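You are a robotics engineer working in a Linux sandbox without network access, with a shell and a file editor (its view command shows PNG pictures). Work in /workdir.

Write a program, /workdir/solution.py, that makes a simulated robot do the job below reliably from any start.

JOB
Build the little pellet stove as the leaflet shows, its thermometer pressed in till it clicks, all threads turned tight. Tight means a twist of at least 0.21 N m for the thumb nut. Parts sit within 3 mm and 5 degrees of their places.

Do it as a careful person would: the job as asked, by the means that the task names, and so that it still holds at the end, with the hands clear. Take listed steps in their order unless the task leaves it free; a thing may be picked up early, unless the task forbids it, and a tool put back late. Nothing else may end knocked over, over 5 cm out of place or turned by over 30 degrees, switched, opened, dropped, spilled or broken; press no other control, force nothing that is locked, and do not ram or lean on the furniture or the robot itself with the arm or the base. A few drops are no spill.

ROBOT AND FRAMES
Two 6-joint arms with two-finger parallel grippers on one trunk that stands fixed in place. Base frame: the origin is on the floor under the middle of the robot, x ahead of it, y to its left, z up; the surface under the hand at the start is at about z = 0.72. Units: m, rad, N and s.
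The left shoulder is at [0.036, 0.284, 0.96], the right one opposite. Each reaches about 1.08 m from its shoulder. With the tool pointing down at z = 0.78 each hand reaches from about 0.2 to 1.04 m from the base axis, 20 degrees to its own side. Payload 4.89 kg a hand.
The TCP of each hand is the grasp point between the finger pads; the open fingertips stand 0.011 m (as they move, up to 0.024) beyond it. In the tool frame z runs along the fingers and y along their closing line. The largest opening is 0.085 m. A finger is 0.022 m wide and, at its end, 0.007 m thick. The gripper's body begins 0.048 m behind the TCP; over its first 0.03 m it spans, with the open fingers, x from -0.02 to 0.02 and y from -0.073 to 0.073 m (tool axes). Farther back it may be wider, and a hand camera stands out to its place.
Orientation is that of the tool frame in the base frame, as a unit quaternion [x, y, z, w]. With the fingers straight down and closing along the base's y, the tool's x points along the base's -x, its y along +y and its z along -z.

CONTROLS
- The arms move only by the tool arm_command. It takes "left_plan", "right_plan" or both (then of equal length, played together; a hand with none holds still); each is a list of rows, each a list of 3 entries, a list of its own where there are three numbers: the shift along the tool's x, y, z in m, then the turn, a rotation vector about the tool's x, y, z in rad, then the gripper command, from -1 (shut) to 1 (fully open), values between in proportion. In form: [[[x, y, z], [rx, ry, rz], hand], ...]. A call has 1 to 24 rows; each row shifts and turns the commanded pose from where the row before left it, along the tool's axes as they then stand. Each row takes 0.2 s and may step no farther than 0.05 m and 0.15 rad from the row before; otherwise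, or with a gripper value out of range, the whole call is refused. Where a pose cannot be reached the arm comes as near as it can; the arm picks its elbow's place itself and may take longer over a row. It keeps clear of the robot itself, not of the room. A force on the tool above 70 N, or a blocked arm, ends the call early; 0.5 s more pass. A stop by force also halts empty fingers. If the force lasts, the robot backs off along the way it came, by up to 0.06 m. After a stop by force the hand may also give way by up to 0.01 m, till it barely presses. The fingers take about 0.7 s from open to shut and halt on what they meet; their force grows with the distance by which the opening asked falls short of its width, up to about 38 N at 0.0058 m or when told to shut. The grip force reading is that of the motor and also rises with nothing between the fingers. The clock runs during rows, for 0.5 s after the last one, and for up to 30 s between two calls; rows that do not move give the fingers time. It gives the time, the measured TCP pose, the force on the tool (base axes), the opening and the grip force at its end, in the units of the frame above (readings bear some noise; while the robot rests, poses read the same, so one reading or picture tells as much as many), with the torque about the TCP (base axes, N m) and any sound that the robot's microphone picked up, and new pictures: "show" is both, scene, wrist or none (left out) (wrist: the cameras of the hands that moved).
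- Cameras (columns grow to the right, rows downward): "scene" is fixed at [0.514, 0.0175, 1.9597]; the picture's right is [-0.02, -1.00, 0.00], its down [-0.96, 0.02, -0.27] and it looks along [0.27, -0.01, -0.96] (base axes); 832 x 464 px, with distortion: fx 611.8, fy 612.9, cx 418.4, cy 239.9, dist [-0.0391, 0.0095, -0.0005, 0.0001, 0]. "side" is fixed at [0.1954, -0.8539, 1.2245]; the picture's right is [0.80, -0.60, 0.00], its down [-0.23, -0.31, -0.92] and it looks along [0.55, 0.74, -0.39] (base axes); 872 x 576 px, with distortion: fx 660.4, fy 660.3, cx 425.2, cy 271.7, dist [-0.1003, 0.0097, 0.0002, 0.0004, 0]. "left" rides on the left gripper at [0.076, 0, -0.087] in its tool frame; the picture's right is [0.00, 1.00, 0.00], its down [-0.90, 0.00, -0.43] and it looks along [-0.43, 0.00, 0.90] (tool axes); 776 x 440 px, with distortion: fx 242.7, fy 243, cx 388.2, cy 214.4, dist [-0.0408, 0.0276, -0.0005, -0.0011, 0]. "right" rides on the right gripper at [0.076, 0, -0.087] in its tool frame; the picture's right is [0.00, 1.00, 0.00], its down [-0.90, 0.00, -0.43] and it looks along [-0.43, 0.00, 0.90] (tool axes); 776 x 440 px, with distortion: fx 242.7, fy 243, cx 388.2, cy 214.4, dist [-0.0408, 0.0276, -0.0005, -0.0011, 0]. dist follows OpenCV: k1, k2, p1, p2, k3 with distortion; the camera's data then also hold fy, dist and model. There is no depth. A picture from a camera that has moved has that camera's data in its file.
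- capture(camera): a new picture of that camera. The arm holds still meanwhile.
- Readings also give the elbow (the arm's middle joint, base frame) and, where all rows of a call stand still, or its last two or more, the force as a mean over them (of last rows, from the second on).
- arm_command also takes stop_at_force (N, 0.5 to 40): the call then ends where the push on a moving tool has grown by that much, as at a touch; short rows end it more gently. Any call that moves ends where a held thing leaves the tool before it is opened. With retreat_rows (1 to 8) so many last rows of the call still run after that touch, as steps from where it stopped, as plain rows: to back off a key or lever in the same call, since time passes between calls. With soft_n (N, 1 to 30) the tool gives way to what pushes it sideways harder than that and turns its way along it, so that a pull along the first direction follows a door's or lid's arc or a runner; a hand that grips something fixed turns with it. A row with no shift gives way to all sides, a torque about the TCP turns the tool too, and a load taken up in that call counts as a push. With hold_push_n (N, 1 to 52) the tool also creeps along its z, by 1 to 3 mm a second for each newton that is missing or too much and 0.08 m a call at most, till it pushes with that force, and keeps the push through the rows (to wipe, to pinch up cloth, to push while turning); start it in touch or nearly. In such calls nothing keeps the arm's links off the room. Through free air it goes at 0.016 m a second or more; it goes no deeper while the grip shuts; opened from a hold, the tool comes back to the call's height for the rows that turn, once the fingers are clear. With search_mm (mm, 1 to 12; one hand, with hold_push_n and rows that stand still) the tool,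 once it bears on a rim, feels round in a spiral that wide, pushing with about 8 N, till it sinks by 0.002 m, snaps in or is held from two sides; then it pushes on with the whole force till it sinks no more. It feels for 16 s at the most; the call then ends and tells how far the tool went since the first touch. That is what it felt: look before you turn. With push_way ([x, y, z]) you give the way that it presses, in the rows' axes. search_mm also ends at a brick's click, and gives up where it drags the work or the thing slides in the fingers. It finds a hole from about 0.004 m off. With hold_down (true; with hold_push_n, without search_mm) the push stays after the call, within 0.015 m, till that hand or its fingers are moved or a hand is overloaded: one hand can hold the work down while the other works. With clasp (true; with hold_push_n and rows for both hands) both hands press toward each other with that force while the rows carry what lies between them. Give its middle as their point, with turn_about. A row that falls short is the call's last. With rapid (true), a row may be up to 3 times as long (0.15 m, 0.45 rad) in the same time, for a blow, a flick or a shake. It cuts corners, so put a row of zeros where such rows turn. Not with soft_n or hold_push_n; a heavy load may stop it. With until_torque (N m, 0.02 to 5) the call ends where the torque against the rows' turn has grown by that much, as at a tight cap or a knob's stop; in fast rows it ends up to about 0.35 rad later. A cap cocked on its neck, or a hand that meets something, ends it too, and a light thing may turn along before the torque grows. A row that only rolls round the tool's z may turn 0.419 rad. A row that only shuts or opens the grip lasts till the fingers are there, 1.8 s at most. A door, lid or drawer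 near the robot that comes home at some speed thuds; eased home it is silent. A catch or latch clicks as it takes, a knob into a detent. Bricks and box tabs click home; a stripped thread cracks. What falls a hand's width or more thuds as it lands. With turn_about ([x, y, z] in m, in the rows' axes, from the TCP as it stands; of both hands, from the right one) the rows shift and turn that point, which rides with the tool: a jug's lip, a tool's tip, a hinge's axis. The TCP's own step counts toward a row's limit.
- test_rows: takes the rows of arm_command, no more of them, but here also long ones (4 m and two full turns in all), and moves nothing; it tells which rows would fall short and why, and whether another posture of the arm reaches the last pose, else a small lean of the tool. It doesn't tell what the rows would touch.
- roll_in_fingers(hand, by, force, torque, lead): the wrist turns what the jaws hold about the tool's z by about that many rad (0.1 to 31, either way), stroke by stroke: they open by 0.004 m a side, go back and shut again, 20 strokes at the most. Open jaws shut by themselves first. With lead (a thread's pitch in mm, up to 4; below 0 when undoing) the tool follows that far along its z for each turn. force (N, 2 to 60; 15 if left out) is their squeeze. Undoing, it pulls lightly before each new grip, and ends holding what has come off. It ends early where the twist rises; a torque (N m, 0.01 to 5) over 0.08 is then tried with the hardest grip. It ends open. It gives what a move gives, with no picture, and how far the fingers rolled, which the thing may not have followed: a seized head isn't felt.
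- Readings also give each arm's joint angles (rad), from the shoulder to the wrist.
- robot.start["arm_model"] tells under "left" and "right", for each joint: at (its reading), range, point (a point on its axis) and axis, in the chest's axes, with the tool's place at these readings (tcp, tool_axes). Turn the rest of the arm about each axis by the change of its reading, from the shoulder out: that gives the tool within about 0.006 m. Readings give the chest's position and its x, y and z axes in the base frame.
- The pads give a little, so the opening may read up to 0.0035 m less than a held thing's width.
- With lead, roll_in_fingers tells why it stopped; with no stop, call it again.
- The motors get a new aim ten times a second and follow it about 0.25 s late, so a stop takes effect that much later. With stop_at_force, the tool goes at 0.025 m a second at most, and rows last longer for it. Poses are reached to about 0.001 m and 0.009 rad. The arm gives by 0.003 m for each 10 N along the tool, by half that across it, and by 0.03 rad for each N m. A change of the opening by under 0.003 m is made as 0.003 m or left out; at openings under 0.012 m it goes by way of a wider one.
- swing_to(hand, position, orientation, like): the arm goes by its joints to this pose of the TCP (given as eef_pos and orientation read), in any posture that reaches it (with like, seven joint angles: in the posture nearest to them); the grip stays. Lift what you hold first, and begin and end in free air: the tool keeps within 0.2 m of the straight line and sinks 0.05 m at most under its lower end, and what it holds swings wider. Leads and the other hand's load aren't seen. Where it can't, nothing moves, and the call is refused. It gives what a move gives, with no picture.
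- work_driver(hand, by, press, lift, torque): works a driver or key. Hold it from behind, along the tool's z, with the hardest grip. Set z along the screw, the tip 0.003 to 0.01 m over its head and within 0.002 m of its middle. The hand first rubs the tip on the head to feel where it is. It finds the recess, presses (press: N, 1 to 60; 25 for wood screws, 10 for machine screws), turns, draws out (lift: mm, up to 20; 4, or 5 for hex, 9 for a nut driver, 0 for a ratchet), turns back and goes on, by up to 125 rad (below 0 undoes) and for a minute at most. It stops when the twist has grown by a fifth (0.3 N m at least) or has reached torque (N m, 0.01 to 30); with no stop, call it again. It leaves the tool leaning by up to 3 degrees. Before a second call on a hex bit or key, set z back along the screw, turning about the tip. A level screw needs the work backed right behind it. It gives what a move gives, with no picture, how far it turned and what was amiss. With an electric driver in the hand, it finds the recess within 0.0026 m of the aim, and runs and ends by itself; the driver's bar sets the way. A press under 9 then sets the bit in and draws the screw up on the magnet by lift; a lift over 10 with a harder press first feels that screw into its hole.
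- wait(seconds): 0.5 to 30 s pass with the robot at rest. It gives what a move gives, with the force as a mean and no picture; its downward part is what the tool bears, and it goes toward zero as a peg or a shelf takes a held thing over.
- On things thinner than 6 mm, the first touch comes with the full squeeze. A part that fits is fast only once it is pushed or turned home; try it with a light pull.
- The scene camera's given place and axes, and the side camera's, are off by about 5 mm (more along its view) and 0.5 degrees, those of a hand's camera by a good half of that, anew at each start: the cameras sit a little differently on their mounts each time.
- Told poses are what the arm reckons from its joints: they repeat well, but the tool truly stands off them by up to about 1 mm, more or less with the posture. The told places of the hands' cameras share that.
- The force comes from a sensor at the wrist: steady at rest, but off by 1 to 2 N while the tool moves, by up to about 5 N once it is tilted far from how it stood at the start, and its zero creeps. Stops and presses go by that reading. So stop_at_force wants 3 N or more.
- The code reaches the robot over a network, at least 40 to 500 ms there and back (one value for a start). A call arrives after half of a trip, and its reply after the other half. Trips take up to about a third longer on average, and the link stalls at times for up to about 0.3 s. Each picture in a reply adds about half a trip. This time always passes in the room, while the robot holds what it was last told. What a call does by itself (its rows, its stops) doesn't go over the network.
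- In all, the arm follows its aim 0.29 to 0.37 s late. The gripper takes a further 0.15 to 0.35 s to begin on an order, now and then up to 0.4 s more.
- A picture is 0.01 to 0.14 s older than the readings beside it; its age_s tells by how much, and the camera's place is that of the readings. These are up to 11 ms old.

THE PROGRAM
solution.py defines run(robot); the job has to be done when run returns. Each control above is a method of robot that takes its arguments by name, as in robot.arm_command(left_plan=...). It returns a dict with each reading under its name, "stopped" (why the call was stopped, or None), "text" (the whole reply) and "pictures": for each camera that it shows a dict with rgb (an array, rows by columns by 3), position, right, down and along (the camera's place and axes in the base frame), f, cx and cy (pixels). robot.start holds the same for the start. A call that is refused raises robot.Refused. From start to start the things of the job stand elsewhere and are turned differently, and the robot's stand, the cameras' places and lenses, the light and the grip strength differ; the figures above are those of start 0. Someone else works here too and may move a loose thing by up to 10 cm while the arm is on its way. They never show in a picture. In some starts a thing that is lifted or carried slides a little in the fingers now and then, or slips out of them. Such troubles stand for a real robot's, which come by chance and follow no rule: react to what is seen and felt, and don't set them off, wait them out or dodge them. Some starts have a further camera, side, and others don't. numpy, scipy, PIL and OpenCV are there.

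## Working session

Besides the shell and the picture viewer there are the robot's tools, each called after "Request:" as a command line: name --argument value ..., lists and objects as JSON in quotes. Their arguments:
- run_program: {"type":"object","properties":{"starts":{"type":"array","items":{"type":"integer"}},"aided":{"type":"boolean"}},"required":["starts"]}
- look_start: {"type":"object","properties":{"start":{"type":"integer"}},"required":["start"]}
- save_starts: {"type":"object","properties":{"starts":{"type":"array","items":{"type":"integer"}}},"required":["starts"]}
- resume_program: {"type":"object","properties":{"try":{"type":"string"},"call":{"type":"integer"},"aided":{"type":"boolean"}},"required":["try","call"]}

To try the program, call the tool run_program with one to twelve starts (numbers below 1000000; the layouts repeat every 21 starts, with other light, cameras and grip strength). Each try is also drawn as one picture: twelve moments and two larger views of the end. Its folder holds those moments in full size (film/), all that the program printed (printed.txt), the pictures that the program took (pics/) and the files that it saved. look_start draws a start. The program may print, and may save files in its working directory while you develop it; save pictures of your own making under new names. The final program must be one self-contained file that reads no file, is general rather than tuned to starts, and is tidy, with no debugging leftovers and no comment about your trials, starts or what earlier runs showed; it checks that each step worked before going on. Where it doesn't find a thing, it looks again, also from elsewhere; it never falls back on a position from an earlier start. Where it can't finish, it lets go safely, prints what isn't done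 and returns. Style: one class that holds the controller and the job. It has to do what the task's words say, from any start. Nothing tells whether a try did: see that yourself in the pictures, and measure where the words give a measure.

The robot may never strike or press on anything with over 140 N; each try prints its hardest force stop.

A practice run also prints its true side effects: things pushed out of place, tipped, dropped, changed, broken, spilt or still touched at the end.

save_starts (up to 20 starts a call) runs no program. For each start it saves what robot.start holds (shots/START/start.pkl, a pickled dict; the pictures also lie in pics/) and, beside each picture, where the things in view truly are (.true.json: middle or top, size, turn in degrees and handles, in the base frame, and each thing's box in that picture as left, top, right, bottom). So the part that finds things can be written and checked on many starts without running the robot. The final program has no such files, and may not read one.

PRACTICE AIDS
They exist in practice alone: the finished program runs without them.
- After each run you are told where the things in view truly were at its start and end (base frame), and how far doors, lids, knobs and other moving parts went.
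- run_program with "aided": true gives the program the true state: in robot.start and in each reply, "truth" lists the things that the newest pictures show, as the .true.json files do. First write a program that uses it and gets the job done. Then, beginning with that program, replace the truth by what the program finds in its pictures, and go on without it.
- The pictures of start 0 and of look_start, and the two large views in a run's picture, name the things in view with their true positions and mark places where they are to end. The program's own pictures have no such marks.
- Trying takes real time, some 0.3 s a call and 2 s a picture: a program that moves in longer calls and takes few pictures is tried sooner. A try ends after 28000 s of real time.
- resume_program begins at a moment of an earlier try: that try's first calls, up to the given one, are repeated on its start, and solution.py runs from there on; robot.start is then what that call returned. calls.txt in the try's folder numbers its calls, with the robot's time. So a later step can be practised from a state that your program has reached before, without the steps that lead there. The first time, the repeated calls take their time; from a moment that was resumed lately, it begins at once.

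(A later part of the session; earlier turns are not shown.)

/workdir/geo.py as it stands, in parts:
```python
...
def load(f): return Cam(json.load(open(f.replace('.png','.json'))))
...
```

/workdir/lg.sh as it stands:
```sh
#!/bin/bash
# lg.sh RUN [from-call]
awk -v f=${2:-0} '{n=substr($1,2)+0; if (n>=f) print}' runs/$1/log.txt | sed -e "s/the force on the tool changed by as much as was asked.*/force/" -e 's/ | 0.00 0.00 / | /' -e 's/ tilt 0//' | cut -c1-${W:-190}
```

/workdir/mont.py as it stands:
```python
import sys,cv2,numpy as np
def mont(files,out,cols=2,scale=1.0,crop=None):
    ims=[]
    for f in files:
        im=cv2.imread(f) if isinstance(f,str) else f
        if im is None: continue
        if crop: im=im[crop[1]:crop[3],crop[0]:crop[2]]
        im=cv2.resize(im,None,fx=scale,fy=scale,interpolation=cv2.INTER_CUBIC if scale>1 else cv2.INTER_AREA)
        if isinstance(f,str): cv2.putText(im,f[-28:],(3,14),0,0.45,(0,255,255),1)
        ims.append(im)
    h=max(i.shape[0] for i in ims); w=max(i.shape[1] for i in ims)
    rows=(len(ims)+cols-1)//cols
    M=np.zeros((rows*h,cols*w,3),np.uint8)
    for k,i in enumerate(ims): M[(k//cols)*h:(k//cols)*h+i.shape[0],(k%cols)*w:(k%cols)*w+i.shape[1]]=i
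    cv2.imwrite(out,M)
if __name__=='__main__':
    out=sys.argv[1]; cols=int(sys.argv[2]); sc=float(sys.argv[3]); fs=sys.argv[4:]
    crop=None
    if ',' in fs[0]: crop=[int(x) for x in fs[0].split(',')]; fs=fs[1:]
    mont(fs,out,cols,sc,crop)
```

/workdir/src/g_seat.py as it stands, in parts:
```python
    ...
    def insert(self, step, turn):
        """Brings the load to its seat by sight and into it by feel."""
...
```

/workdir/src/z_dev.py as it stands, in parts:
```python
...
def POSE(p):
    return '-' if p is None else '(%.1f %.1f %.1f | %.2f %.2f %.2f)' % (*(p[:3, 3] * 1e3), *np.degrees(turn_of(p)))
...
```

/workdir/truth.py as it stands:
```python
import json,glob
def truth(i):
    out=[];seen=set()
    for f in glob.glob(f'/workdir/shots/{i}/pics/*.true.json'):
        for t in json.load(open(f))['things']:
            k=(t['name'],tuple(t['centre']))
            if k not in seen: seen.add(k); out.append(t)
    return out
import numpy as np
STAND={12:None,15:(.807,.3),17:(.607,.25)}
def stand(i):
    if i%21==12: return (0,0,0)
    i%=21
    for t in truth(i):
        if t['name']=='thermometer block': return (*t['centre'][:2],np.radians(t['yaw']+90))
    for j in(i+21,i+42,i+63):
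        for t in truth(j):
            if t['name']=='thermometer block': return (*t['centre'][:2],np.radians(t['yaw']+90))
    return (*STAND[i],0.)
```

```bash
cd /workdir; W=170 ./lg.sh 022_start80 | grep -vE "last look|width|miss |\* arm_command \{'stop_at_force': 4" | awk 'NR>18' | head -150
```

```text
[8]   find cowl 0.74 of [0.74 0.35 0.22] (632.1 623.0 720.0 | -0.16) err [-0.9  4.   0. ] yaw -41.0
[8]   find chimney 0.58 of [0.58 0.22 0.33] (431.8 329.2 720.0 | -0.16) err [-1.2  3.2  0. ] yaw -80.0
[8] search lid
[8]   find lid 0.65 of [0.1  0.65 0.13] (539.4 397.7 720.0 | -0.16) err [-2.6  3.7 -1. ] yaw -158.0
[16] calibrated left 4 0.69 (-0.3 2.3 0.1 | -0.10 -0.00 -0.03) (735.1 80.3 720.0 | -0.15)
[25] calibrated right 4 0.76 (-1.1 0.9 -2.8 | 0.00 -0.01 0.01) (734.8 81.0 720.0 | 0.20)
[25] == checkpoint survey t 88.1 real 104
[25] work place 0.0 (734.8 81.0 720.0 | 0.20) []
[25] == checkpoint near t 88.1 real 106
[25] take brick right lean 0 open 0.08
[27]   find brick 0.90 of [0.9] (680.8 -273.4 720.0 | -3.38) err [-0.2  1.6  0. ] yaw -94.0
[34]   hold 0.93 (-0.2 0.8 0.3 | -0.00 0.01 0.08) 0.94 (-0.2 0.8 0.6 | -0.00 0.17 0.08) F [ 0.5  0.3 -3.7]
[34]   parent base 0.65 (0.3 0.4 0.0 | 0.04)
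[36]   hold 0.96 (0.1 -0.2 -0.1 | 0.00 0.04 0.03) 0.96 (0.0 -0.2 -0.0 | 0.00 0.20 0.03) F [ 0.3  0.2 -3.5]
[36]   parent base 0.72 (-0.0 0.0 0.0 | -0.01)
[39]   lowered F [ 0.3 -0.1 -3.7] M [0.01, 0.05, 0.0] [ 0.866 -0.164  2.594]
[40]   hold 0.96 (0.2 0.3 0.2 | -0.00 0.01 0.03) 0.96 (0.2 0.3 0.4 | -0.00 0.14 0.03) F [ 0.7 -0.2 -3.7]
[40]   before release [0.678 0.163 2.58 ] 0.2
[43]   parent base 0.73 (0.1 0.0 0.0 | -0.05)
[43]   seat brick 1.0 1.0 [ 0.685 -0.038 -0.394] 0.2 err [-0.4  1.7 -0.4] yaw -90.0
[43] == checkpoint step 0 brick t 129.2 real 145
[43] take brick right lean 0 open 0.08
[45]   find brick 0.76 of [0.76] (452.9 -279.0 720.0 | -64.23) err [0.9 1.  0. ] yaw 26.0
[52]   hold 0.95 (0.2 0.7 0.3 | -0.00 -0.05 -0.00) 0.95 (0.3 0.8 0.5 | -0.00 -0.29 0.01) F [ 0.3 -0.2 -3.5]
[52]   parent base 0.64 (-0.6 0.0 0.0 | 0.05)
[54]   hold 0.96 (0.2 -0.3 -0.0 | 0.00 -0.02 -0.03) 0.95 (0.2 -0.3 -0.1 | 0.00 -0.15 -0.03) F [ 0.   0.  -3.6]
[54]   parent base 0.64 (-0.2 -0.5 0.0 | 0.03)
[57]   lowered F [ 0.3  0.  -3.6] M [0.0, 0.03, 0.0] [-0.436  0.675  2.383]
[58]   hold 0.97 (-0.1 0.3 -0.0 | -0.00 -0.02 0.00) 0.97 (-0.1 0.3 -0.1 | -0.00 -0.14 0.01) F [ 0.2  0.  -3.6]
[58]   before release [-0.311  0.926  2.489] 0.3
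[61]   parent base 0.65 (0.1 -0.1 0.0 | 0.01)
[61]   seat brick 1.0 1.0 [-0.606  1.019 -0.286] 0.1 err [ 0.2  1.4 -0.3] yaw 90.0
[61] == checkpoint step 1 brick t 168.3 real 184
[61] take brick right lean 0 open 0.08
[63]   find brick 0.84 of [0.84] (677.8 -371.0 720.0 | 0.14) err [0.8 1.  0. ] yaw -90.0
[70]   hold 0.82 (0.5 0.6 0.3 | -0.00 -0.03 -0.00) 0.87 (0.7 0.6 1.0 | -0.00 0.05 -0.02) F [ 0.3 -0.2 -4. ]
[70]   parent base 0.71 (0.3 0.2 0.0 | -0.04)
[72]   hold 0.91 (-0.1 0.0 0.2 | -0.00 0.00 -0.04) 0.92 (-0.2 0.0 0.4 | -0.00 0.15 -0.04) F [-0.2  0.1 -3.5]
[72]   parent base 0.67 (0.2 0.2 0.0 | -0.01)
[75]   lowered F [ 0.  -0.1 -3.5] M [0.0, -0.01, 0.0] [ 0.509 -0.606 10.9  ]
[76]   hold 0.94 (0.1 0.1 0.1 | -0.00 0.03 -0.01) 0.94 (0.1 0.1 0.3 | -0.00 0.24 -0.01) F [ 0.1 -0.2 -3.4]
[76]   before release [ 0.503 -0.496 10.904] 0.4
[79]   parent base 0.69 (-0.1 -0.0 0.0 | -0.02)
[79]   seat brick 0.91 1.0 [ 0.742 -0.44  -1.516] 0.6 err [-0.6  1.4 -1.5] yaw -90.0
[79] == checkpoint step 2 brick t 207.6 real 224
[79] take brick right lean 0 open 0.08
[81]   find brick 0.85 of [0.85] (695.6 -159.8 720.0 | -3.60) err [-0.4  1.2  0. ] yaw -94.0
[88]   hold 0.54 (-0.1 0.2 0.0 | -0.00 -0.01 -0.00) 0.71 (0.1 0.5 1.0 | -0.00 -0.30 0.02) F [ 0.3 -0.4 -4.1]
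[88]   parent base 0.66 (-0.0 -0.1 0.0 | 0.03)
[90]   hold 0.92 (0.1 0.3 0.1 | -0.00 0.00 -0.02) 0.92 (0.1 0.3 0.2 | -0.00 0.07 -0.02) F [ 0.3  0.2 -3.7]
[90]   parent base 0.72 (-0.1 0.1 0.0 | -0.02)
[94]   lowered F [ 0.  -0.2 -3.3] M [0.02, 0.0, 0.0] [-0.407  0.77  10.885]
[95]   hold 0.95 (-0.1 0.0 0.0 | -0.00 0.04 -0.01) 0.95 (-0.2 0.0 0.2 | -0.00 0.40 -0.00) F [ 0.2 -0.2 -3.4]
[95]   before release [-0.31   0.786 10.881] 0.5
[98]   parent base 0.66 (0.0 -0.2 0.0 | 0.00)
[98]   seat brick 0.69 0.87 [-0.842  0.616 -4.318] 0.8 err [-0.9  1.3 -4.3] yaw -90.0
[100]   seat brick 0.57 0.88 [-0.55  -0.591 -1.874] 4.8 err [-0.7  0.9 -1.9] yaw -90.0
[102]   seat brick 0.59 0.87 [-0.393  0.115 -1.182] 2.9 err [-0.6  1.3 -1.2] yaw -90.0
[102] == checkpoint step 3 brick t 258.3 real 272
[102] take guard right lean 0 open 0.033
[104]   find guard 0.62 of [0.62] (834.6 -199.6 726.0 | -0.15 -3.05 -5.69) err [-0.7  3.5 -0. ] tilt 3 yaw -96.0
[112]   hold 0.78 (-0.0 -0.5 0.0 | -0.01 -0.01 -0.04) 0.83 (1.0 -0.4 2.2 | -0.00 -0.67 -0.05) F [ 0.2 -0.2 -1.8]
[112]   parent base 0.71 (-0.2 -0.6 0.0 | -0.03)
[114]   hold 0.87 (0.0 -0.2 0.0 | -0.00 -0.00 -0.02) 0.86 (1.1 -0.1 1.5 | -0.00 -0.24 -0.03) F [ 0.   0.2 -1.9]
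[114]   parent base 0.69 (0.1 -0.2 0.0 | 0.01)
[116]   lowered F [-0.3  0.6 -0.7] M [0.07, -0.03, 0.0] [ 0.016  1.006 12.223]
[117]    * arm_command {'hold_push_n': 10, 'push_way': [-0.0113149645207045, -3.200838619710992e-05, 0.9999359832276056], 'search_mm': 3} stopped in row 2 (right hand): i
[117]   searched F [ 2.3  0.3 -1.7] [-1.39  -2.55   2.905]
[118]    * arm_command {'stop_at_force': 10} stopped in row 7 (right hand): force
[118]   lowered F [ 0.4 -1.2  4.1] M [-0.2, 0.0, -0.29] [-1.033 -2.753  2.703]
[119]   hold 0.73 (-0.0 0.1 -0.0 | 0.00) 0.74 (0.1 0.1 -1.2 | 0.00 0.94 0.01) F [ 3.1  0.2 -0.9]
[119]   before release [-1.087 -2.771  2.814] 1.8
[122]   parent base 0.55 (0.1 0.2 0.0 | 0.03)
[122]   seat guard 0.98 0.98 [-1.042 -0.05   1.066] 1.3 err [-0.6  0.8 -5.9] tilt 5 yaw 90.0
[122] == checkpoint step 4 guard t 312.4 real 339
[122] take grate right lean 0 open 0.033
[124]   find grate 0.60 of [0.6] (635.8 -458.8 720.0 | 71.01) err [ 0.8  1.2 -0.3] yaw 161.0
[131]   hold 0.52 (-0.1 0.1 0.1 | -0.01 -0.00 -0.01) 0.70 (-1.5 -0.1 1.0 | -0.00 0.52 0.00) F [ 0.2 -0.1 -2.1]
[131]   parent base 0.55 (-0.9 -0.5 0.0 | -0.08)
[133]   hold 0.72 (-0.0 -0.3 -0.2 | 0.02 0.01 0.01) 0.71 (0.2 -0.2 -0.6 | 0.00 0.20 0.01) F [-0.1 -0.4 -2.1]
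[133]   parent base 0.49 (0.0 0.2 0.0 | 0.06)
[136]   lowered F [ 0.4 -0.6 -0.6] M [0.05, 0.01, -0.01] [-0.38   0.339 -0.801]
[137]   hold 0.62 (0.0 -0.1 -0.2 | 0.01 -0.00 0.00) 0.65 (0.6 -0.0 -0.7 | 0.00 -0.17 -0.00) F [ 0.  -0.2 -0.4]
[137]   before release [-0.334  0.562 -0.691] 0.3
[140]   parent base 0.56 (-0.0 0.0 0.0 | 0.01)
[140]   seat grate 0.74 0.8 [0.853 0.552 0.262] 0.5 err [-1.4  1.2 -0. ] yaw -90.0
[140] == checkpoint step 5 grate t 354.0 real 374
[140] take hood left lean 0 open 0.047
[144]   find hood 0.72 of [0.72] (938.0 447.9 720.0 | 163.06) err [-0.3  1.  -0.3] yaw 73.0
[152]   hold 0.73 (-0.2 -0.3 -0.2 | 0.01 0.00 -0.00) 0.72 (-0.4 -0.3 -0.5 | 0.02 0.22 -0.01) F [ 0.1  0.  -6.9]
[154]   hold 0.74 (0.0 -0.4 -0.1 | 0.03 0.03 -0.02) 0.73 (-0.2 -0.4 -0.2 | 0.04 0.27 -0.02) F [-0.7  0.2 -6.3]
[158]   lowered F [ 0.  -0.4 -5. ] M [0.12, 0.27, 0.02] [-2.19   0.254 19.187]
[159]    * arm_command {'stop_at_force': 10} stopped in row 5 (left hand): force
[159]   lowered F [-0.5 -0.1 -5.1] M [-0.06, 0.03, -0.03] [-2.012  0.353 19.16 ]
[160]   hold 0.26 (-0.0 -0.1 -0.0 | 0.01 -0.01 -0.00) 0.72 (-0.2 -0.3 0.2 | 0.03 -2.31 -0.01) F [ 0.1  0.  -6.7]
[160]   before release [-6.734  0.89  19.523] 2.6
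[163]   hold 0.74 (0.2 0.1 0.0 | -0.01 0.01 0.03) 0.75 (0.3 0.1 0.0 | -0.01 -0.08 0.03) F [-0.5  0.  -7.1]
[167]   lowered F [ 0.   0.  -7.2] M [0.03, 0.01, 0.0] [ 0.219 -1.011 23.013]
[168]    * arm_command {'hold_push_n': 10, 'push_way': [-0.039989604262252496, 0.0018792295158988365, 0.9991983286852391], 'search_mm': 3} stopped in row 2 (left hand): i
[168]   searched F [-0.4  0.  -3.2] [ 2.921 -0.712  0.1  ]
[169]   hold 0.67 (-0.2 0.1 -0.1 | -0.02 -0.05 0.02) 0.68 (0.1 0.1 -0.3 | -0.01 -0.47 0.02) F [-0.7  0.2 -5.2]
[169]   before release [ 2.753 -0.928  0.275] 0.6
[172]   seat hood 0.37 0.77 [ 1.736 -0.802  0.016] 0.3 err [ 0.1  0.4 -0.2] yaw -90.0
[172] == checkpoint step 6 hood t 434.2 real 459
[172] take nut left lean 0 open 0.058
[174]   find nut 0.67 of [0.67] (556.6 211.3 720.0 | -0.16) err [-0.4  0.3  0.5] yaw 2.0
[181]   hold 0.71 (-0.3 0.3 -0.2 | 0.00 0.01 -0.00) 0.86 (-1.3 0.5 1.0 | -0.00 -0.41 -0.00) F [-0.4  0.2 -0.2]
[183]   hold 0.93 (0.0 0.2 0.1 | 0.00 -0.00 -0.00) 0.92 (-0.2 0.2 0.3 | 0.00 -0.38 -0.00) F [-0.3 -0.3 -0.1]
[185]   lowered F [-0.2  0.   0.8] M [0.02, -0.04, -0.01] [ 0.102 -0.423 11.981]
[186]    * arm_command {'hold_push_n': 10, 'push_way': [-0.008003831919529176, -0.003991916169760436, 0.9999600008399824], 'search_mm': 3} stopped in row 2 (left hand): i
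[186]   searched F [0.4 0.  1. ] [ 2.66  -0.046  6.581]
[187]   hold 0.91 (0.3 0.1 0.1 | 0.00 -0.01 -0.00) 0.89 (0.5 0.1 -0.2 | 0.00 -0.28 -0.00) F [ 0.5 -0.6  0.2]
[187]   before release [2.372 0.096 6.465] 0.1
[188]    * roll_in_fingers {'hand': 'left', 'by': 31, 'force': 15, 'torque': 0.3, 'lead': 1.25} None ['fingers rolled: 18.5', 'strokes: 7']
[188]   rolled 18.5 [ 0.222 -2.175  2.556]
[189]    * roll_in_fingers {'hand': 'left', 'by': 31, 'force': 15, 'torque': 0.3, 'lead': 1.25} None ['fingers rolled: 15.708', 'strokes: 6']
[189]   rolled 15.708 [ 0.852 -2.078  0.155]
[190]    * roll_in_fingers {'hand': 'left', 'by': 31, 'force': 15, 'torque': 0.3, 'lead': 1.25} the twist at the wrist rose to the torque asked for ['fingers rolled: 4.01
[190]   rolled 4.014 [3.05  0.055 0.081]
[193]   parent base 0.2 (0.0 -0.2 0.0 | -0.04)
[193]   seat nut 0.76 0.81 [ 1.075 -0.221  0.771] 0.7 err [-0.5  0.1  1.3] yaw -39.0
[193] == checkpoint step 7 nut t 638.5 real 685
[193] take nut left lean 15 open 0.058
[195]   find nut 0.59 of [0.59] (725.5 573.5 720.0 | -0.16) err [-0.5 -0.5  0.5] yaw -80.0
[198]   backing out None
[199] take nut left lean 15 open 0.058
[201]   find nut 0.00 of [0.] (722.8 574.3 720.0 | -0.16) err [65.8 12.3  0.5] yaw -81.0
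[201]   find nut 0.00 of [] - 
[201]   find nut 0.65 of [0.65] (657.1 562.8 720.0 | -0.16) err [0.1 0.8 0.5] yaw -81.0
[201] take nut left lean 15 open 0.058
[203]   find nut 0.70 of [0.7] (657.5 562.2 720.0 | -0.16) err [0.5 0.2 0.5] yaw -81.0
[207] park nut (668.9 503.9 720.0 | -45.16)
[210]   hold 0.67 (0.1 0.1 0.1 | -0.00) 0.86 (-1.3 0.3 2.2 | -0.00 -0.63 -0.00) F [ 0.   0.6 -0.6]
[215]   find nut 0.69 of [0.69] (666.2 503.7 720.0 | -45.16) err [0.2 0.7 0.5] yaw -126.0
[215] take nut left lean 0 open 0.058
[217]   find nut 0.68 of [0.68] (666.0 503.8 720.0 | -45.16) err [-0.   0.8  0.5] yaw -126.0
[223]    * arm_command {} stopped in row 8 (left hand): the held thing left the tool; the commanded pose is now the measured one ["left joints allow a turn about the tool
[223] SETBACK the nut slipped out of the fingers
[223] == checkpoint setback t 709.4 real 752
[224] search nut
[226]   find nut 0.54 of [0.54 0.17] (648.2 364.8 720.0 | -0.16) err [0.2 2.8 0.5] tilt 180 yaw 136.0
[226] take nut left lean 0 open 0.058
[228]   find nut 0.48 of [0.48] (645.7 362.4 720.0 | -0.16) err [-2.3  0.4  0.5] tilt 180 yaw 136.0
[234]    * arm_command {} stopped in row 6 (left hand): the held thing left the tool; the commanded pose is now the measured one ["left joints allow a turn about the tool
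[234] SETBACK the nut slipped out of the fingers
[234] == checkpoint setback t 732.6 real 771
[235] search nut
[237]   find nut 0.62 of [0.62 0.17] (597.2 333.4 720.0 | -0.16) err [0.2 3.4 0.5] tilt 180 yaw 133.0
[237] take nut left lean 0 open 0.058
[239]   find nut 0.53 of [0.53] (596.1 330.2 720.0 | -0.16) err [-0.9  0.2  0.5] tilt 180 yaw 133.0
```

```bash
cd /workdir; cat > lg.sh <<'E'
#!/bin/bash
# lg.sh RUN [from-call] [to-call]; V=1 verbose
awk -v f=${2:-0} -v t=${3:-99999} '{n=substr($1,2)+0; if (n>=f && n<=t) print}' runs/$1/log.txt | { if [ -z "$V" ]; then grep -vE "last look|  width|miss |\* arm_command \{'stop_at_force': (4|10|18|25)\}|\* arm_command \{'hold_push|\* roll_in"; else cat; fi; } | sed -e "s/the force on the tool changed by as much as was asked.*/force/" -e 's/ | -\?0.00 -\?0.00 / | /g' -e 's/ tilt 0//' -e 's/; the commanded.*//' | cut -c1-${W:-170}
E
./lg.sh 022_start80 240 300 | head -60; echo; ./lg.sh 022_start86 | grep -v "find " | head -40
```

```text
[247]   hold 0.36 (0.3 0.0 0.2 | -0.00) 0.55 (-1.3 0.2 3.9 | 0.00 0.88 -0.00) F [-0.2  0.  -1.1]
[249]   hold 0.55 (0.0 0.1 0.1 | -0.00) 0.55 (-0.5 0.2 1.0 | -0.00 -0.64 -0.00) F [-0.5 -0.1 -0.9]
[251]   lowered F [-0.4  0.  -0.4] M [0.0, -0.05, -0.02] [ 0.552 -0.584  2.765]
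[252]   hold 0.59 (0.2 0.3 0.1 | -0.00 -0.01 -0.00) 0.61 (0.2 0.3 0.2 | -0.00 -0.67 -0.00) F [-0.3  0.2 -0.4]
[252]   before release [ 0.564 -0.219  2.782] 0.3
[253]   rolled 2.618 [ 0.92  -0.665  5.472]
[254]   rolled 18.85 [-1.502 -1.544  5.756]
[255]   rolled 0.0 [-0.454  0.479  9.79 ]
[256]   rolled 0.0 [-0.354  0.479 10.29 ]
[257]   rolled 0.0 [-0.354  0.479 10.29 ]
[259] SETBACK the nut does not come tight on the hood
[259] == checkpoint setback t 884.1 real 940
[260] take nut right lean 0 open 0.058
[263]   find nut 0.37 of [0.37] (731.2 -60.0 815.3 | -1.25 -0.73 -1.27) err [-3.9  0.1  8.8] tilt 180 yaw -49.0
[263]   find nut 0.37 of [0.37] (731.2 -60.0 815.3 | -1.25 -0.73 -1.27) err [-3.9  0.1  8.8] tilt 180 yaw -49.0
[263]   find nut 0.37 of [0.37 0.16] (731.2 -60.0 815.3 | -1.25 -0.73 -1.27) err [-3.9  0.1  8.8] tilt 180 yaw -49.0
[263] search nut
[265]   find nut 0.17 of [0.17] (1057.9 -151.5 720.0 | -0.16) err [322.9 -91.5 -86.5] tilt 180 yaw -49.0
[267]   find nut 0.00 of [] - 
[269]   find nut 0.00 of [] - 
[271]   find nut 0.00 of [] - 
[273]   find nut 0.00 of [] - 
[276]   find nut 0.00 of [] - 
[279]   find nut 0.10 of [0.1] (1130.6 -364.8 720.0 | -0.16) err [ 395.6 -304.8  -86.5] tilt 180 yaw -49.0
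[282]   find nut 0.00 of [] - 
[285]   find nut 0.10 of [0.1] (315.4 -456.0 720.0 | -0.16) err [-419.6 -396.   -86.5] tilt 180 yaw -49.0
[288]   find nut 0.15 of [0.14 0.15] (314.1 80.0 720.0 | -0.16) err [-420.9 -140.   -84.5] yaw -38.0
[290]   find nut 0.00 of [] - 
[292]   find nut 0.00 of [] - 
[294]   find nut 0.00 of [] - 
[294] SETBACK the nut is nowhere to be seen
[294] == checkpoint setback t 970.2 real 1002
[295] search nut
[297]   find nut 0.17 of [0.17] (1057.9 -151.3 720.0 | -0.16) err [322.9 -91.3 -86.5] tilt 180 yaw -49.0
[299]   find nut 0.00 of [] - 

[3] search base
[3] table (-0.6 -1.4 0.0 | -0.20) 0.73
[6] table (-0.5 -0.4 0.0 | -0.08) 0.92
[17] calibrated right 4 0.39 (0.3 0.4 -1.4 | -0.03 0.01 -0.00) (834.2 84.6 720.0 | -0.73)
[17] SETBACK the pictures of the base do not agree
[17] == checkpoint setback t 62.9 real 85
[20] search base
[20] table (-0.6 -0.5 0.0 | -0.07) 0.92
[22] table (-0.5 -0.4 0.0 | -0.09) 0.92
[33] calibrated right 4 0.66 (-2.2 -1.9 -10.6 | 0.04 0.05 0.01) (834.6 81.5 720.0 | -0.63)
[42] calibrated left 4 0.72 (0.4 1.9 2.1 | -0.13 0.01 -0.01) (835.6 80.8 720.0 | -0.05)
[42] == checkpoint survey t 150.5 real 172
[42] work place 0.25 (717.4 60.1 720.0 | -0.05) ['brick', 'brick']
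[42] take brick right lean 0 open 0.08
[48]   backing out None
[49] take brick right lean 0 open 0.08
[51] take brick right lean 0 open 0.08
[57] park brick (651.4 -158.8 720.0 | -19.56)
[60]   hold 0.02 (-0.0 -0.0 -0.0 | -0.00) 0.32 (-0.4 0.2 -4.8 | -0.00 -0.51 -0.00) F [ 0.6  0.8 -3.6]
[65] SETBACK the brick is out of reach
[65] == checkpoint setback t 202.5 real 222
[66] work place 0.19 (717.4 60.1 720.0 | -0.05) ['brick']
[66] SETBACK the brick is out of reach
[66] == checkpoint setback t 204.8 real 226
[67] work place 0.19 (717.4 60.1 720.0 | -0.05) ['brick']
[67] SETBACK the brick is out of reach
[67] == checkpoint setback t 208.0 real 230
[68] work place 0.19 (717.4 60.1 720.0 | -0.05) ['brick']
[68] SETBACK the brick is out of reach
[68] == checkpoint setback t 211.0 real 233
[69] work place 0.19 (717.4 60.1 720.0 | -0.05) ['brick']
[69] SETBACK the brick is out of reach
[69] == checkpoint setback t 213.8 real 237
```

```bash
cd /workdir; ./lg.sh 022_start84 | grep -vE "  hold|  parent|\] *find.*(0\.[6-9][0-9]) of" | head -150
```

```text
[3] search base
[3]   find base 0.57 of [0.56 0.57 0.56 0.29 0.27] (884.5 23.7 720.0 | 0.16) 
[3] table (1.7 1.9 0.0 | -0.02) 0.66
[7] table (1.1 1.8 0.0 | 0.32) 0.68
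[9]   find hopper 0.52 of [0.52 0.22 0.5 ] (641.2 253.9 720.0 | 0.02) err [ 2.2 -0.1  0.6] yaw -155.0
[17] calibrated left 4 0.72 (-1.4 3.4 -0.2 | -0.16 -0.07 -0.04) (885.2 30.9 720.0 | 0.14)
[26] calibrated right 4 0.74 (1.6 -1.7 -2.6 | -0.10 0.02 0.01) (884.3 31.0 720.0 | -0.14)
[26] == checkpoint survey t 94.3 real 110
[26] work place 0.35 (721.8 2.7 720.0 | -0.14) ['brick', 'nut', 'lid']
[26] take brick right lean 0 open 0.08
[32] park brick (617.7 -268.0 720.0 | 60.06)
[40] take nut right lean 0 open 0.058
[46] park nut (557.6 -178.1 720.0 | 0.02)
[54] take lid left lean 0 open 0.049
[61] park lid (557.5 211.9 720.0 | 0.02)
[69] take base left lean 0 open 0.034
[77]   dragged [18.   3.8  0.5] None
[90] calibrated right 4 0.74 (1.7 -1.5 -2.6 | -0.08 -0.01 0.00) (728.8 14.8 720.0 | 0.49)
[99] calibrated left 4 0.72 (-1.4 3.7 -0.3 | -0.12 -0.09 -0.05) (729.7 14.5 720.0 | 0.81)
[99] == checkpoint near t 281.8 real 276
[99] take brick right lean 0 open 0.08
[115]   lowered F [ 0.8  0.5 -3.3] M [-0.08, 0.12, 0.02] [0.651 0.072 3.047]
[116]   before release [ 0.756 -0.032  3.21 ] 0.1
[119]   seat brick 1.0 1.0 [ 0.429 -0.004 -0.061] 0.4 err [-0.5  0.8 -0.1] yaw -89.0
[119] == checkpoint step 0 brick t 329.1 real 318
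[119] take brick right lean 0 open 0.068
[124]   backing out None
[125] take brick right lean 0 open 0.08
[127]   find brick 0.01 of [0.01] (824.6 -261.5 720.0 | -7.49) err [ 7.6 71.5  0. ] yaw -90.0
[127]   find brick 0.00 of [] - 
[127] take brick right lean 0 open 0.08
[142]   lowered F [ 0.6  0.5 -3.1] M [-0.04, 0.08, 0.03] [ 0.081 -0.302  3.22 ]
[143]   before release [-0.113 -0.17   3.159] 0.2
[146]   seat brick 0.99 1.0 [ 0.091 -0.341 -0.465] 0.4 err [-0.2  0.5 -0.5] yaw -89.0
[146] == checkpoint step 1 brick t 388.8 real 366
[146] take brick right lean 0 open 0.06
[160]   lowered F [-0.1  0.3 -2.3] M [-0.05, -0.01, 0.01] [ 0.705 -0.489 11.257]
[161]   before release [ 0.757 -0.403 11.19 ] 0.4
[164]   seat brick 0.99 0.99 [ 0.798 -0.46  -1.262] 0.7 err [-0.7  0.6 -1.3] yaw -90.0
[164] == checkpoint step 2 brick t 429.4 real 400
[164] take brick right lean 0 open 0.08
[177]   lowered F [ 0.9 -0.1 -2.8] M [0.01, 0.14, 0.02] [ 0.463 -0.031 10.306]
[178]   before release [ 0.35  -0.13  10.123] 0.4
[181]   seat brick 0.76 0.99 [ 0.44  -0.043 -2.072] 1.2 err [-0.6  0.7 -2.1] yaw -89.0
[181] == checkpoint step 3 brick t 469.1 real 435
[181] take guard right lean 0 open 0.013
[194]   lowered F [ 0.2 -0.9 -0.4] M [0.01, 0.0, 0.03] [0.416 0.137 0.519]
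[195]   before release [0.387 0.154 0.442] 0.2
[198]   seat guard 0.56 0.9 [-1.979  0.22  -0.233] 2.4 err [-2.3  1.5 -0.3] tilt 5 yaw -89.0
[198] == checkpoint step 4 guard t 508.5 real 477
[198] take grate right lean 0 open 0.033
[212]   lowered F [ 0.9 -0.2 -0.5] M [0.06, 0.08, 0.02] [0.036 0.194 0.701]
[213]   before release [0.186 0.391 0.909] 0.2
[216]   seat grate 0.75 0.76 [-0.661  0.512  0.182] 0.6 err [-1.3  1.2 -0.1] yaw 90.0
[216] == checkpoint step 5 grate t 550.9 real 514
[216] take hood left lean 22 open 0.047
[232]   lowered F [ 1.8 -0.5 -6.5] M [-0.21, -0.05, -0.13] [-0.158 -0.731 22.171]
[233]   lowered F [ 1.9 -0.9 -5. ] M [-0.22, -0.04, -0.07] [ 0.77  -0.841 18.284]
[234]   before release [-2.315 -1.134 19.849] 1.9
[240]   lowered F [ 0.  -0.4 -6.2] M [-0.18, 0.14, -0.02] [-0.951  0.005 23.973]
[241]   searched F [-0.5  0.2 -3.9] [ 4.783 -1.177 16.658]
[242]   lowered F [-0.2 -0.3 -5.9] M [-0.07, -0.39, 0.05] [ 5.046 -1.545 16.56 ]
[243]   before release [-1.652 -1.296 17.04 ] 3.4
[248]   lowered F [ 1.  -0.5 -6.3] M [-0.24, 0.1, -0.06] [ 0.129 -1.562 23.529]
[249]   searched F [-1.3  0.8 -5.8] [14.021  0.677 -0.526]
[250]   before release [2.636 0.625 1.14 ] 0.4
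[253]   seat hood 0.52 0.7 [1.468 0.37  0.945] 0.5 err [-0.   0.5  0.7] yaw -89.0
[253] == checkpoint step 6 hood t 650.5 real 620
[253] take nut right lean 0 open 0.058
[269]   lowered F [0.4 0.4 1.9] M [-0.08, 0.01, 0.01] [0.964 0.244 6.35 ]
[270]   before release [0.715 0.248 6.179] 0.1
[271]   rolled 18.326 [-0.775 -2.064  2.075]
[272]   rolled 15.708 [-1.064 -3.942 -0.916]
[273]   rolled 3.962 [ 0.544  1.202 -1.212]
[276]   seat nut 0.75 0.73 [-0.158  0.524 -1.322] 0.2 err [-0.6  1.5 -0.8] yaw 78.0
[276] == checkpoint step 7 nut t 863.8 real 870
[276] take nut left lean 7 open 0.058
[283] park nut (827.4 422.1 720.0 | -44.98)
[284] SETBACK there is no clear way
[284] == checkpoint setback t 888.6 real 893
[292] take nut left lean 7 open 0.058
[298] park nut (827.4 422.1 720.0 | -44.98)
[299] SETBACK there is no clear way
[299] == checkpoint setback t 923.6 real 929
[307] take nut left lean 7 open 0.058
[313] park nut (827.4 422.1 720.0 | -44.98)
[314] SETBACK there is no clear way
[314] == checkpoint setback t 958.4 real 963
[322] take nut left lean 7 open 0.058
[328] park nut (827.4 422.1 720.0 | -44.98)
[336] take nut left lean 0 open 0.058
[350]   lowered F [1.  0.1 1.2] M [0.01, 0.18, 0.02] [-0.228 -0.244 11.488]
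[351]   searched F [0.7 0.1 0.8] [ 2.623 -1.082  6.29 ]
[352]   before release [ 2.516 -1.049  6.204] 0.3
[353]   rolled 18.326 [ 0.148 -1.966  2.401]
[354]   rolled 15.708 [ 0.448 -2.009 -0.201]
[355]   rolled 3.526 [ 2.536 -1.447 -1.205]
[358]   seat nut 0.64 0.78 [ 1.448 -0.793 -1.436] 1.2 err [ 0.3  0.2 -0.9] yaw 151.0
[358] == checkpoint step 8 nut t 1216.1 real 1241
[358] take thermometer left lean 0 open 0.064
[372]   lowered F [ 0.7  0.1 -0.3] M [-0.02, 0.05, 0.0] [ 0.355 -0.46  15.271]
[373]   lowered F [-1.5  0.3 14.7] M [-0.05, 0.18, 0.0] [ 0.244 -0.238  7.771]
[374]   before release [-0.159  0.247  8.781] 1.9
[380]   pressed 15 6.9 [-0.4  2.  14. ] []
[381]   pressed 25 5.9 [-2.1  2.9 24. ] []
[382]   pressed 35 -0.9 [-5.1  7.3 35.4] ['heard: snap']
[386]   seat thermometer 0.8 0.79 [0.7   0.408 2.491] 0.9 err [-0.7  1.2  3.6] yaw -88.0
[386] == checkpoint step 9 thermometer t 1286.8 real 1315
[386] take front right lean 7 open 0.079
[397]   find base 0.00 of [0.18] - 
[397]   find base 0.00 of [] - 
[397]   find base 0.12 of [0.09 0.11 0.12 0.1  0.18] (754.4 -24.7 720.0 | -178.52) 
[397] SETBACK the stove does not show where it should be
[397] == checkpoint setback t 1318.2 real 1358
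[401] SETBACK a pose is out of reach
[401] == checkpoint setback t 1347.1 real 1383
[401] SETBACK a pose is out of reach
[401] == checkpoint setback t 1347.1 real 1383
[401] SETBACK a pose is out of reach
[401] == checkpoint setback t 1347.1 real 1383
[401] SETBACK a pose is out of reach
[401] == checkpoint setback t 1347.1 real 1383
```

```bash
cd /workdir; sed -n 218,236p runs/022_start80/calls.txt | cut -c1-250; ./py - <<'E'
import pickle,sys
sys.path.insert(0,'tmp')
from off import *
for r,n in (('022_start80',223),('022_start80',234)):
    c,d=pickle.load(open(f'runs/{r}/state_{n}.pkl','rb'))
    t=[t for t in d['things'] if t.name=='nut'][0]
    print(POSE(d['tools']['left']),POSE(t.pose),POSE(t.spot))
E
./lg.sh 022_start91 | grep -vE "  hold|  parent|\] *find.*(0\.[6-9][0-9]) of" | head -130 | cut -c1-140
```

```text
218 698.7 s arm_command
219 701.5 s arm_command
220 702.7 s arm_command
221 704.7 s arm_command
222 707.0 s arm_command
223 709.4 s arm_command
224 710.4 s arm_command
225 714.1 s arm_command
226 714.3 s capture
227 718.6 s arm_command
228 720.0 s arm_command
229 722.2 s arm_command
230 725.2 s arm_command
231 726.4 s arm_command
232 728.3 s arm_command
233 730.5 s arm_command
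234 732.6 s arm_command
235 733.6 s arm_command
236 736.9 s arm_command
(657.4 322.6 769.6 | 15.84 179.30 0.54) (657.7 322.7 741.6 | 0.32 0.18 -70.10) (666.0 503.8 720.0 | 0.00 0.00 -45.16)
(537.1 291.7 767.2 | -9.17 179.65 0.00) (536.6 291.6 739.8 | 0.01 -0.11 -9.16) (645.7 362.4 720.0 | 0.00 0.00 -0.16)
[3] search base
[3]   find base 0.57 of [0.57 0.56 0.27 0.29 0.24] (834.6 -23.7 720.0 | -0.36) 
[3] table (-2.3 -2.2 0.0 | 0.06) 0.53
[7] table (-1.7 -0.7 0.0 | -0.16) 0.57
[9]   find full rack 0.59 of [0.59 0.41 0.57 0.3  0.24] (943.7 -287.3 720.0 | -18.09) 
[9]   find hopper 0.49 of [0.49 0.2  0.22] (597.8 -21.1 720.0 | -0.17) err [1.8 3.9 0.6] yaw -5.0
[17] calibrated left 4 0.75 (-0.8 -0.3 -5.4 | 0.02 -0.03 0.01) (835.6 -18.8 720.0 | 0.13)
[26] calibrated right 4 0.71 (-1.0 -3.5 -4.1 | -0.07 -0.02 0.01) (834.7 -20.0 720.0 | 0.12)
[26] == checkpoint survey t 86.3 real 109
[26] work place 0.49 (750.2 -50.9 720.0 | 0.12) ['brick', 'hopper', 'nut', 'thermometer']
[26] take brick right lean 0 open 0.08
[32] park brick (565.7 -316.9 720.0 | -60.19)
[40] take hopper right lean 0 open 0.085
[42]   find hopper 0.54 of [0.54] (595.2 -24.2 720.0 | -0.17) err [-0.8  0.8  0.6] yaw -5.0
[46] park hopper (506.6 -16.7 720.0 | -0.17)
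[54]   find hopper 0.58 of [0.58] (505.9 -15.9 720.0 | -0.17) err [-1.1  1.1  0.6] yaw -4.0
[54] take nut right lean 0 open 0.058
[60] park nut (536.1 -166.8 720.0 | -0.17)
[68] take thermometer left lean 0 open 0.064
[75] park thermometer (536.9 73.2 720.0 | -108.17)
[83]   find thermometer 0.05 of [0.05] (551.3 68.0 720.0 | 165.83) err [-33.7  33.    0.6] tilt 180 yaw -50.0
[83]   find thermometer 0.00 of [] - 
[83]   find thermometer 0.48 of [0.48 0.38 0.22] (571.4 45.2 720.0 | -163.17) err [-13.6  10.2   0.6] tilt 180 yaw -50.0
[83] take base right lean 0 open 0.034
[91]   dragged [17.8  4.1  0. ] None
[104] calibrated left 4 0.74 (-1.1 -0.4 -5.4 | 0.02 0.06 -0.01) (755.6 -38.6 720.0 | 1.79)
[113] calibrated right 4 0.72 (-1.1 -3.4 -4.3 | -0.05 -0.01 0.01) (754.5 -39.5 720.0 | 1.73)
[113] == checkpoint near t 289.4 real 296
[113] take brick right lean 0 open 0.08
[127]   lowered F [ 0.8 -0.2 -3.3] M [0.04, 0.12, 0.0] [ 0.237 -0.56   2.616]
[128]   before release [ 0.092 -0.511  2.432] 0.3
[131]   seat brick 1.0 1.0 [-0.126 -0.487 -0.342] 0.4 err [-0.2  1.  -0.3] yaw -88.0
[131] == checkpoint step 0 brick t 327.4 real 332
[131] take brick right lean 0 open 0.08
[146]   lowered F [ 0.4  1.5 -3.6] M [-0.12, 0.03, 0.0] [-0.253 -0.267  3.285]
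[147]   before release [0.18  0.11  3.184] 0.1
[150]   seat brick 1.0 1.0 [ 0.033  0.134 -0.219] 0.4 err [-0.2  0.4 -0.2] yaw 92.0
[150] == checkpoint step 1 brick t 364.5 real 363
[150] take brick right lean 0 open 0.068
[165]   lowered F [ 0.1 -0.3 -2.8] M [0.02, 0.02, 0.01] [ 0.929 -0.446 12.014]
[166]   before release [ 0.951  0.147 13.351] 0.6
[169]   seat brick 0.99 0.99 [-0.927 -1.47  -0.957] 0.5 err [ 0.2  0.9 -1. ] yaw -89.0
[169] == checkpoint step 2 brick t 402.7 real 398
[169] take brick right lean 0 open 0.08
[182]   lowered F [ 0.7  0.  -3.7] M [0.0, 0.09, 0.01] [-0.372 -0.24  10.623]
[183]   before release [ 0.361  0.324 10.271] 2.2
[186]   seat brick 0.66 0.95 [ 0.639  0.475 -2.299] 1.2 err [-1.3  1.  -2.3] yaw -89.0
[186] == checkpoint step 3 brick t 439.3 real 433
[186] take guard right lean 0 open 0.033
[199]   lowered F [ 0.1 -0.1  0.8] M [0.09, 0.11, 0.04] [ 0.005 -0.086 -0.129]
[200]   before release [-0.219 -0.052 -0.102] 0.1
[203]   seat guard 0.73 0.77 [-1.832 -0.134 -0.236] 3.4 err [-1.7  0.3 -0.3] tilt 6 yaw -88.0
[203] == checkpoint step 4 guard t 474.3 real 472
[203] take grate right lean 0 open 0.021
[207]    * arm_command {'stop_at_force': 8} stopped in row 8 (right hand): force
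[207]   backing out stopped in row 8 (right hand): force
[208] take grate right lean 0 open 0.021
[210]   find grate 0.25 of [0.25] (711.9 -566.0 720.0 | -66.09) err [-53.1 -22.   -0.3] yaw -156.0
[210]   find grate 0.32 of [0.32 0.25 0.17] (725.0 -560.3 720.0 | -65.97) err [-40.  -16.3  -0.3] yaw -156.0
[210] take grate right lean 0 open 0.033
[224]   lowered F [ 0.9  1.6 -1.7] M [-0.21, 0.08, 0.02] [0.294 1.213 0.303]
[225]   before release [0.397 1.153 0.698] 0.2
[228]   seat grate 0.6 0.7 [-0.047  0.773  0.264] 1.8 err [ 0.8  0.4 -0. ] yaw -88.0
[228] == checkpoint step 5 grate t 527.0 real 521
[228] take hood left lean 22 open 0.047
[243]   lowered F [ 2.1 -2.5 -6. ] M [0.39, 0.08, 0.18] [0.334 0.579 0.772]
[244]   before release [-0.004  0.933  0.845] 0.2
[247]   seat hood 0.68 0.75 [0.11  0.993 0.553] 0.4 err [0.4 1.8 0.3] yaw -88.0
[247] == checkpoint step 6 hood t 574.5 real 563
[247] take nut right lean 0 open 0.058
[262]   lowered F [0.6 1.1 0.1] M [-0.1, -0.01, 0.03] [ 0.555 -0.275  7.667]
[263]   before release [ 0.524 -0.121  7.742] 0.0
[264]   rolled 18.326 [ 0.109 -0.422  4.541]
[265]   rolled 15.708 [ 1.016 -0.628  1.04 ]
[266]   rolled 4.136 [0.661 0.519 0.45 ]
[269]   seat nut 0.84 0.91 [ 0.487  1.217 -0.886] 0.6 err [-0.1  1.  -0.4] yaw -39.0
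[269] == checkpoint step 7 nut t 781.7 real 797
[269] take nut right lean 0 open 0.058
[283]   lowered F [ 0.   1.1 -0.2] M [-0.16, 0.06, 0.01] [ 0.774 -0.671  7.094]
[284]   before release [ 0.619 -0.085  6.973] 0.4
[285]   rolled 18.151 [ 0.989 -1.533  4.878]
[286]   rolled 15.708 [ 1.055 -1.764  3.481]
[287]   rolled 3.159 [-0.618 -0.522  2.973]
[290]   seat nut 0.88 0.92 [ 0.335 -0.044 -1.158] 1.3 err [-0.3  1.1 -0.7] yaw -163.0
[290] == checkpoint step 8 nut t 996.7 real 1055
[290] take thermometer left lean 0 open 0.064
[293]   find thermometer 0.09 of [0.09] (573.7 34.8 720.0 | -93.17) err [-11.3  -0.2   0.6] tilt 180 yaw -50.0
[293]   find thermometer 0.00 of [] - 
[293]   find thermometer 0.00 of [] - 
[293] search thermometer
[295]   find thermometer 0.31 of [0.31 0.27 0.27] (1173.9 -453.2 720.0 | -0.17) err [ 589.  -488.2    0.6] tilt 180 yaw -50.0
[297]   find thermometer 0.22 of [0.22] (579.6 43.6 720.0 | -170.17) err [-5.4  8.6  0.6] tilt 180 yaw -50.0
[300]   find thermometer 0.00 of [] - 
[303]   find thermometer 0.00 of [] - 
[306]   find thermometer 0.00 of [] - 
[308]   find thermometer 0.00 of [] - 
[311]   find thermometer 0.00 of [] - 
[313]   find thermometer 0.29 of [0.18 0.12 0.29] (1202.7 -24.7 720.0 | 116.83) err [617.7 -59.7   0.6] tilt 180 yaw -50.0
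[316]   find thermometer 0.00 of [] - 
[318]   find thermometer 0.21 of [0.19 0.21 0.18] (1150.8 -96.6 720.0 | -0.17) err [ 565.8 -131.6    0.6] tilt 180 yaw -50.0
[320]   find thermometer 0.00 of [] - 
[323]   find thermometer 0.28 of [0.28 0.24 0.22] (1206.3 524.8 720.0 | -0.17) err [621.4 489.8   0.6] tilt 180 yaw -50.0
[326]   find thermometer 0.21 of [0.21 0.2  0.18] (1041.8 -405.6 720.0 | -0.17) err [ 456.8 -440.6    0.6] tilt 180 yaw -50.0
[326] SETBACK the thermometer is nowhere to be seen
[326] == checkpoint setback t 1095.6 real 1123
[327] search thermometer
[329]   find thermometer 0.35 of [0.31 0.29 0.35] (1173.9 -370.3 720.0 | -0.17) err [ 588.9 -405.3    0.6] tilt 180 yaw -50.0
[331]   find thermometer 0.22 of [0.22] (579.9 43.9 720.0 | 175.83) err [-5.2  8.9  0.6] tilt 180 yaw -50.0
[334]   find thermometer 0.00 of [] - 
[337]   find thermometer 0.00 of [] - 
[340]   find thermometer 0.00 of [] - 
[342]   find thermometer 0.11 of [0.11] (403.1 487.5 720.0 | -0.17) err [-181.9  452.5    0.6] tilt 180 yaw -50.0
[345]   find thermometer 0.00 of [] - 
[347]   find thermometer 0.20 of [0.18 0.12 0.2 ] (1199.4 226.0 720.0 | -102.17) err [614.4 191.    0.6] tilt 180 yaw -50.0
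[350]   find thermometer 0.00 of [] - 
[352]   find thermometer 0.21 of [0.21 0.2  0.19] (1131.8 -264.2 720.0 | 75.83) err [ 546.8 -299.2    0.6] tilt 180 yaw -50.0
[354]   find thermometer 0.00 of [] - 
[357]   find thermometer 0.28 of [0.25 0.25 0.28] (1209.2 490.4 720.0 | 100.83) err [624.2 455.4   0.6] tilt 180 yaw -50.0
[360]   find thermometer 0.18 of [0.18 0.16 0.17] (1044.6 -404.7 720.0 | -0.17) err [ 459.6 -439.7    0.6] tilt 180 yaw -50.0
[360] SETBACK the thermometer is nowhere to be seen
[360] == checkpoint setback t 1187.6 real 1181
[361] search thermometer
[363]   find thermometer 0.33 of [0.28 0.33 0.3 ] (1173.8 -370.4 720.0 | -0.17) err [ 588.9 -405.4    0.6] tilt 180 yaw -50.0
[365]   find thermometer 0.23 of [0.23] (579.8 43.7 720.0 | 177.83) err [-5.2  8.7  0.6] tilt 180 yaw -50.0
[368]   find thermometer 0.00 of [] - 
[371]   find thermometer 0.00 of [] - 
[374]   find thermometer 0.00 of [] - 
[376]   find thermometer 0.00 of [] - 
[379]   find thermometer 0.00 of [] - 
[381]   find thermometer 0.24 of [0.21 0.09 0.24] (1203.2 -25.1 720.0 | -65.17) err [618.2 -60.1   0.6] tilt 180 yaw -50.0
```

```bash
cd /workdir; grep "seat guard" runs/01[67]*/log.txt | cut -c1-160; grep "seat front" runs/01*/log.txt | cut -c1-160; ls runs/022_start86/pics | grep png | tr '\n' ' '; cat tmp/g4.py | head -30; P=runs/022_start86/pics; ./py mont.py tmp/a.png 2 1 $(ls $P/*right.png | sed -n '2,5p')
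```

```text
runs/017_start38/log.txt:[118]   seat guard 0.93 0.6 [ 0.038 -0.779  3.706] 2.6 err [ 1.  -0.8  3.8] tilt 3 yaw 90.0
runs/019_start38/log.txt:[251]   seat front 0.85 0.72 [0.357 0.773 0.683] 2.7 err [1.  0.  0.3] tilt 3 yaw -90.0
000_left.png 000_right.png 000_scene.png 000_side.png 004_scene.png 008_left.png 011_scene.png 015_right.png 018_right.png 020_right.png 023_right.png 027_scene.png 030_left.png 033_scene.png 037_right.png 040_right.png 042_right.png 045_right.png 049_left.png 052_left.png 054_left.png 057_left.png 061_right.png 065_right.png 068_right.png 070_right.png 074_right.png 079_right.png 085_right.png from dev import *
R='runs/017_start2/'
d=pickle.load(open(R+'state_66.pkl','rb'))[1]
for hand,ns in (('left',(69,72,74,77)),('right',(81,83,86,88))):
  for dx,dy in ((0,0),(8,0),(-4,0),(0,6),(0,-6),(-4,6)):
    m=newmount(); vs=[loadview(R+f'pics/{n:03d}_{hand}.png',m,gripper(.085)) for n in ns]
    t=time.time()
    p,s=fit(vs,SHAPES['base'],flat(.7255+dx*MM,.056+dy*MM,np.radians(1.9)),(.01,.01,0,0,0,.05),(),(14,10,6,3,2,1.5,1.5),calibrate=True)
    print(hand,dx,dy,round(s,2),p[:2,3],np.degrees(yaw_of(p)).round(2),m.fix[:3,3]*1e3,np.degrees(turn_of(m.fix)),round(time.time()-t,1))
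  m=newmount()
  for n in ns:
    v=loadview(R+f'pics/{n:03d}_{hand}.png',m,gripper(.085))
    p,s=fit([v],SHAPES['base'],flat(.7255,.056,np.radians(1.9)),(.01,.01,.005,.03,.03,.05),(),(10,5,2.5,1.5))
    print('  single',n,round(s,2),p[:3,3],np.degrees(turn_of(p)).round(2))
```

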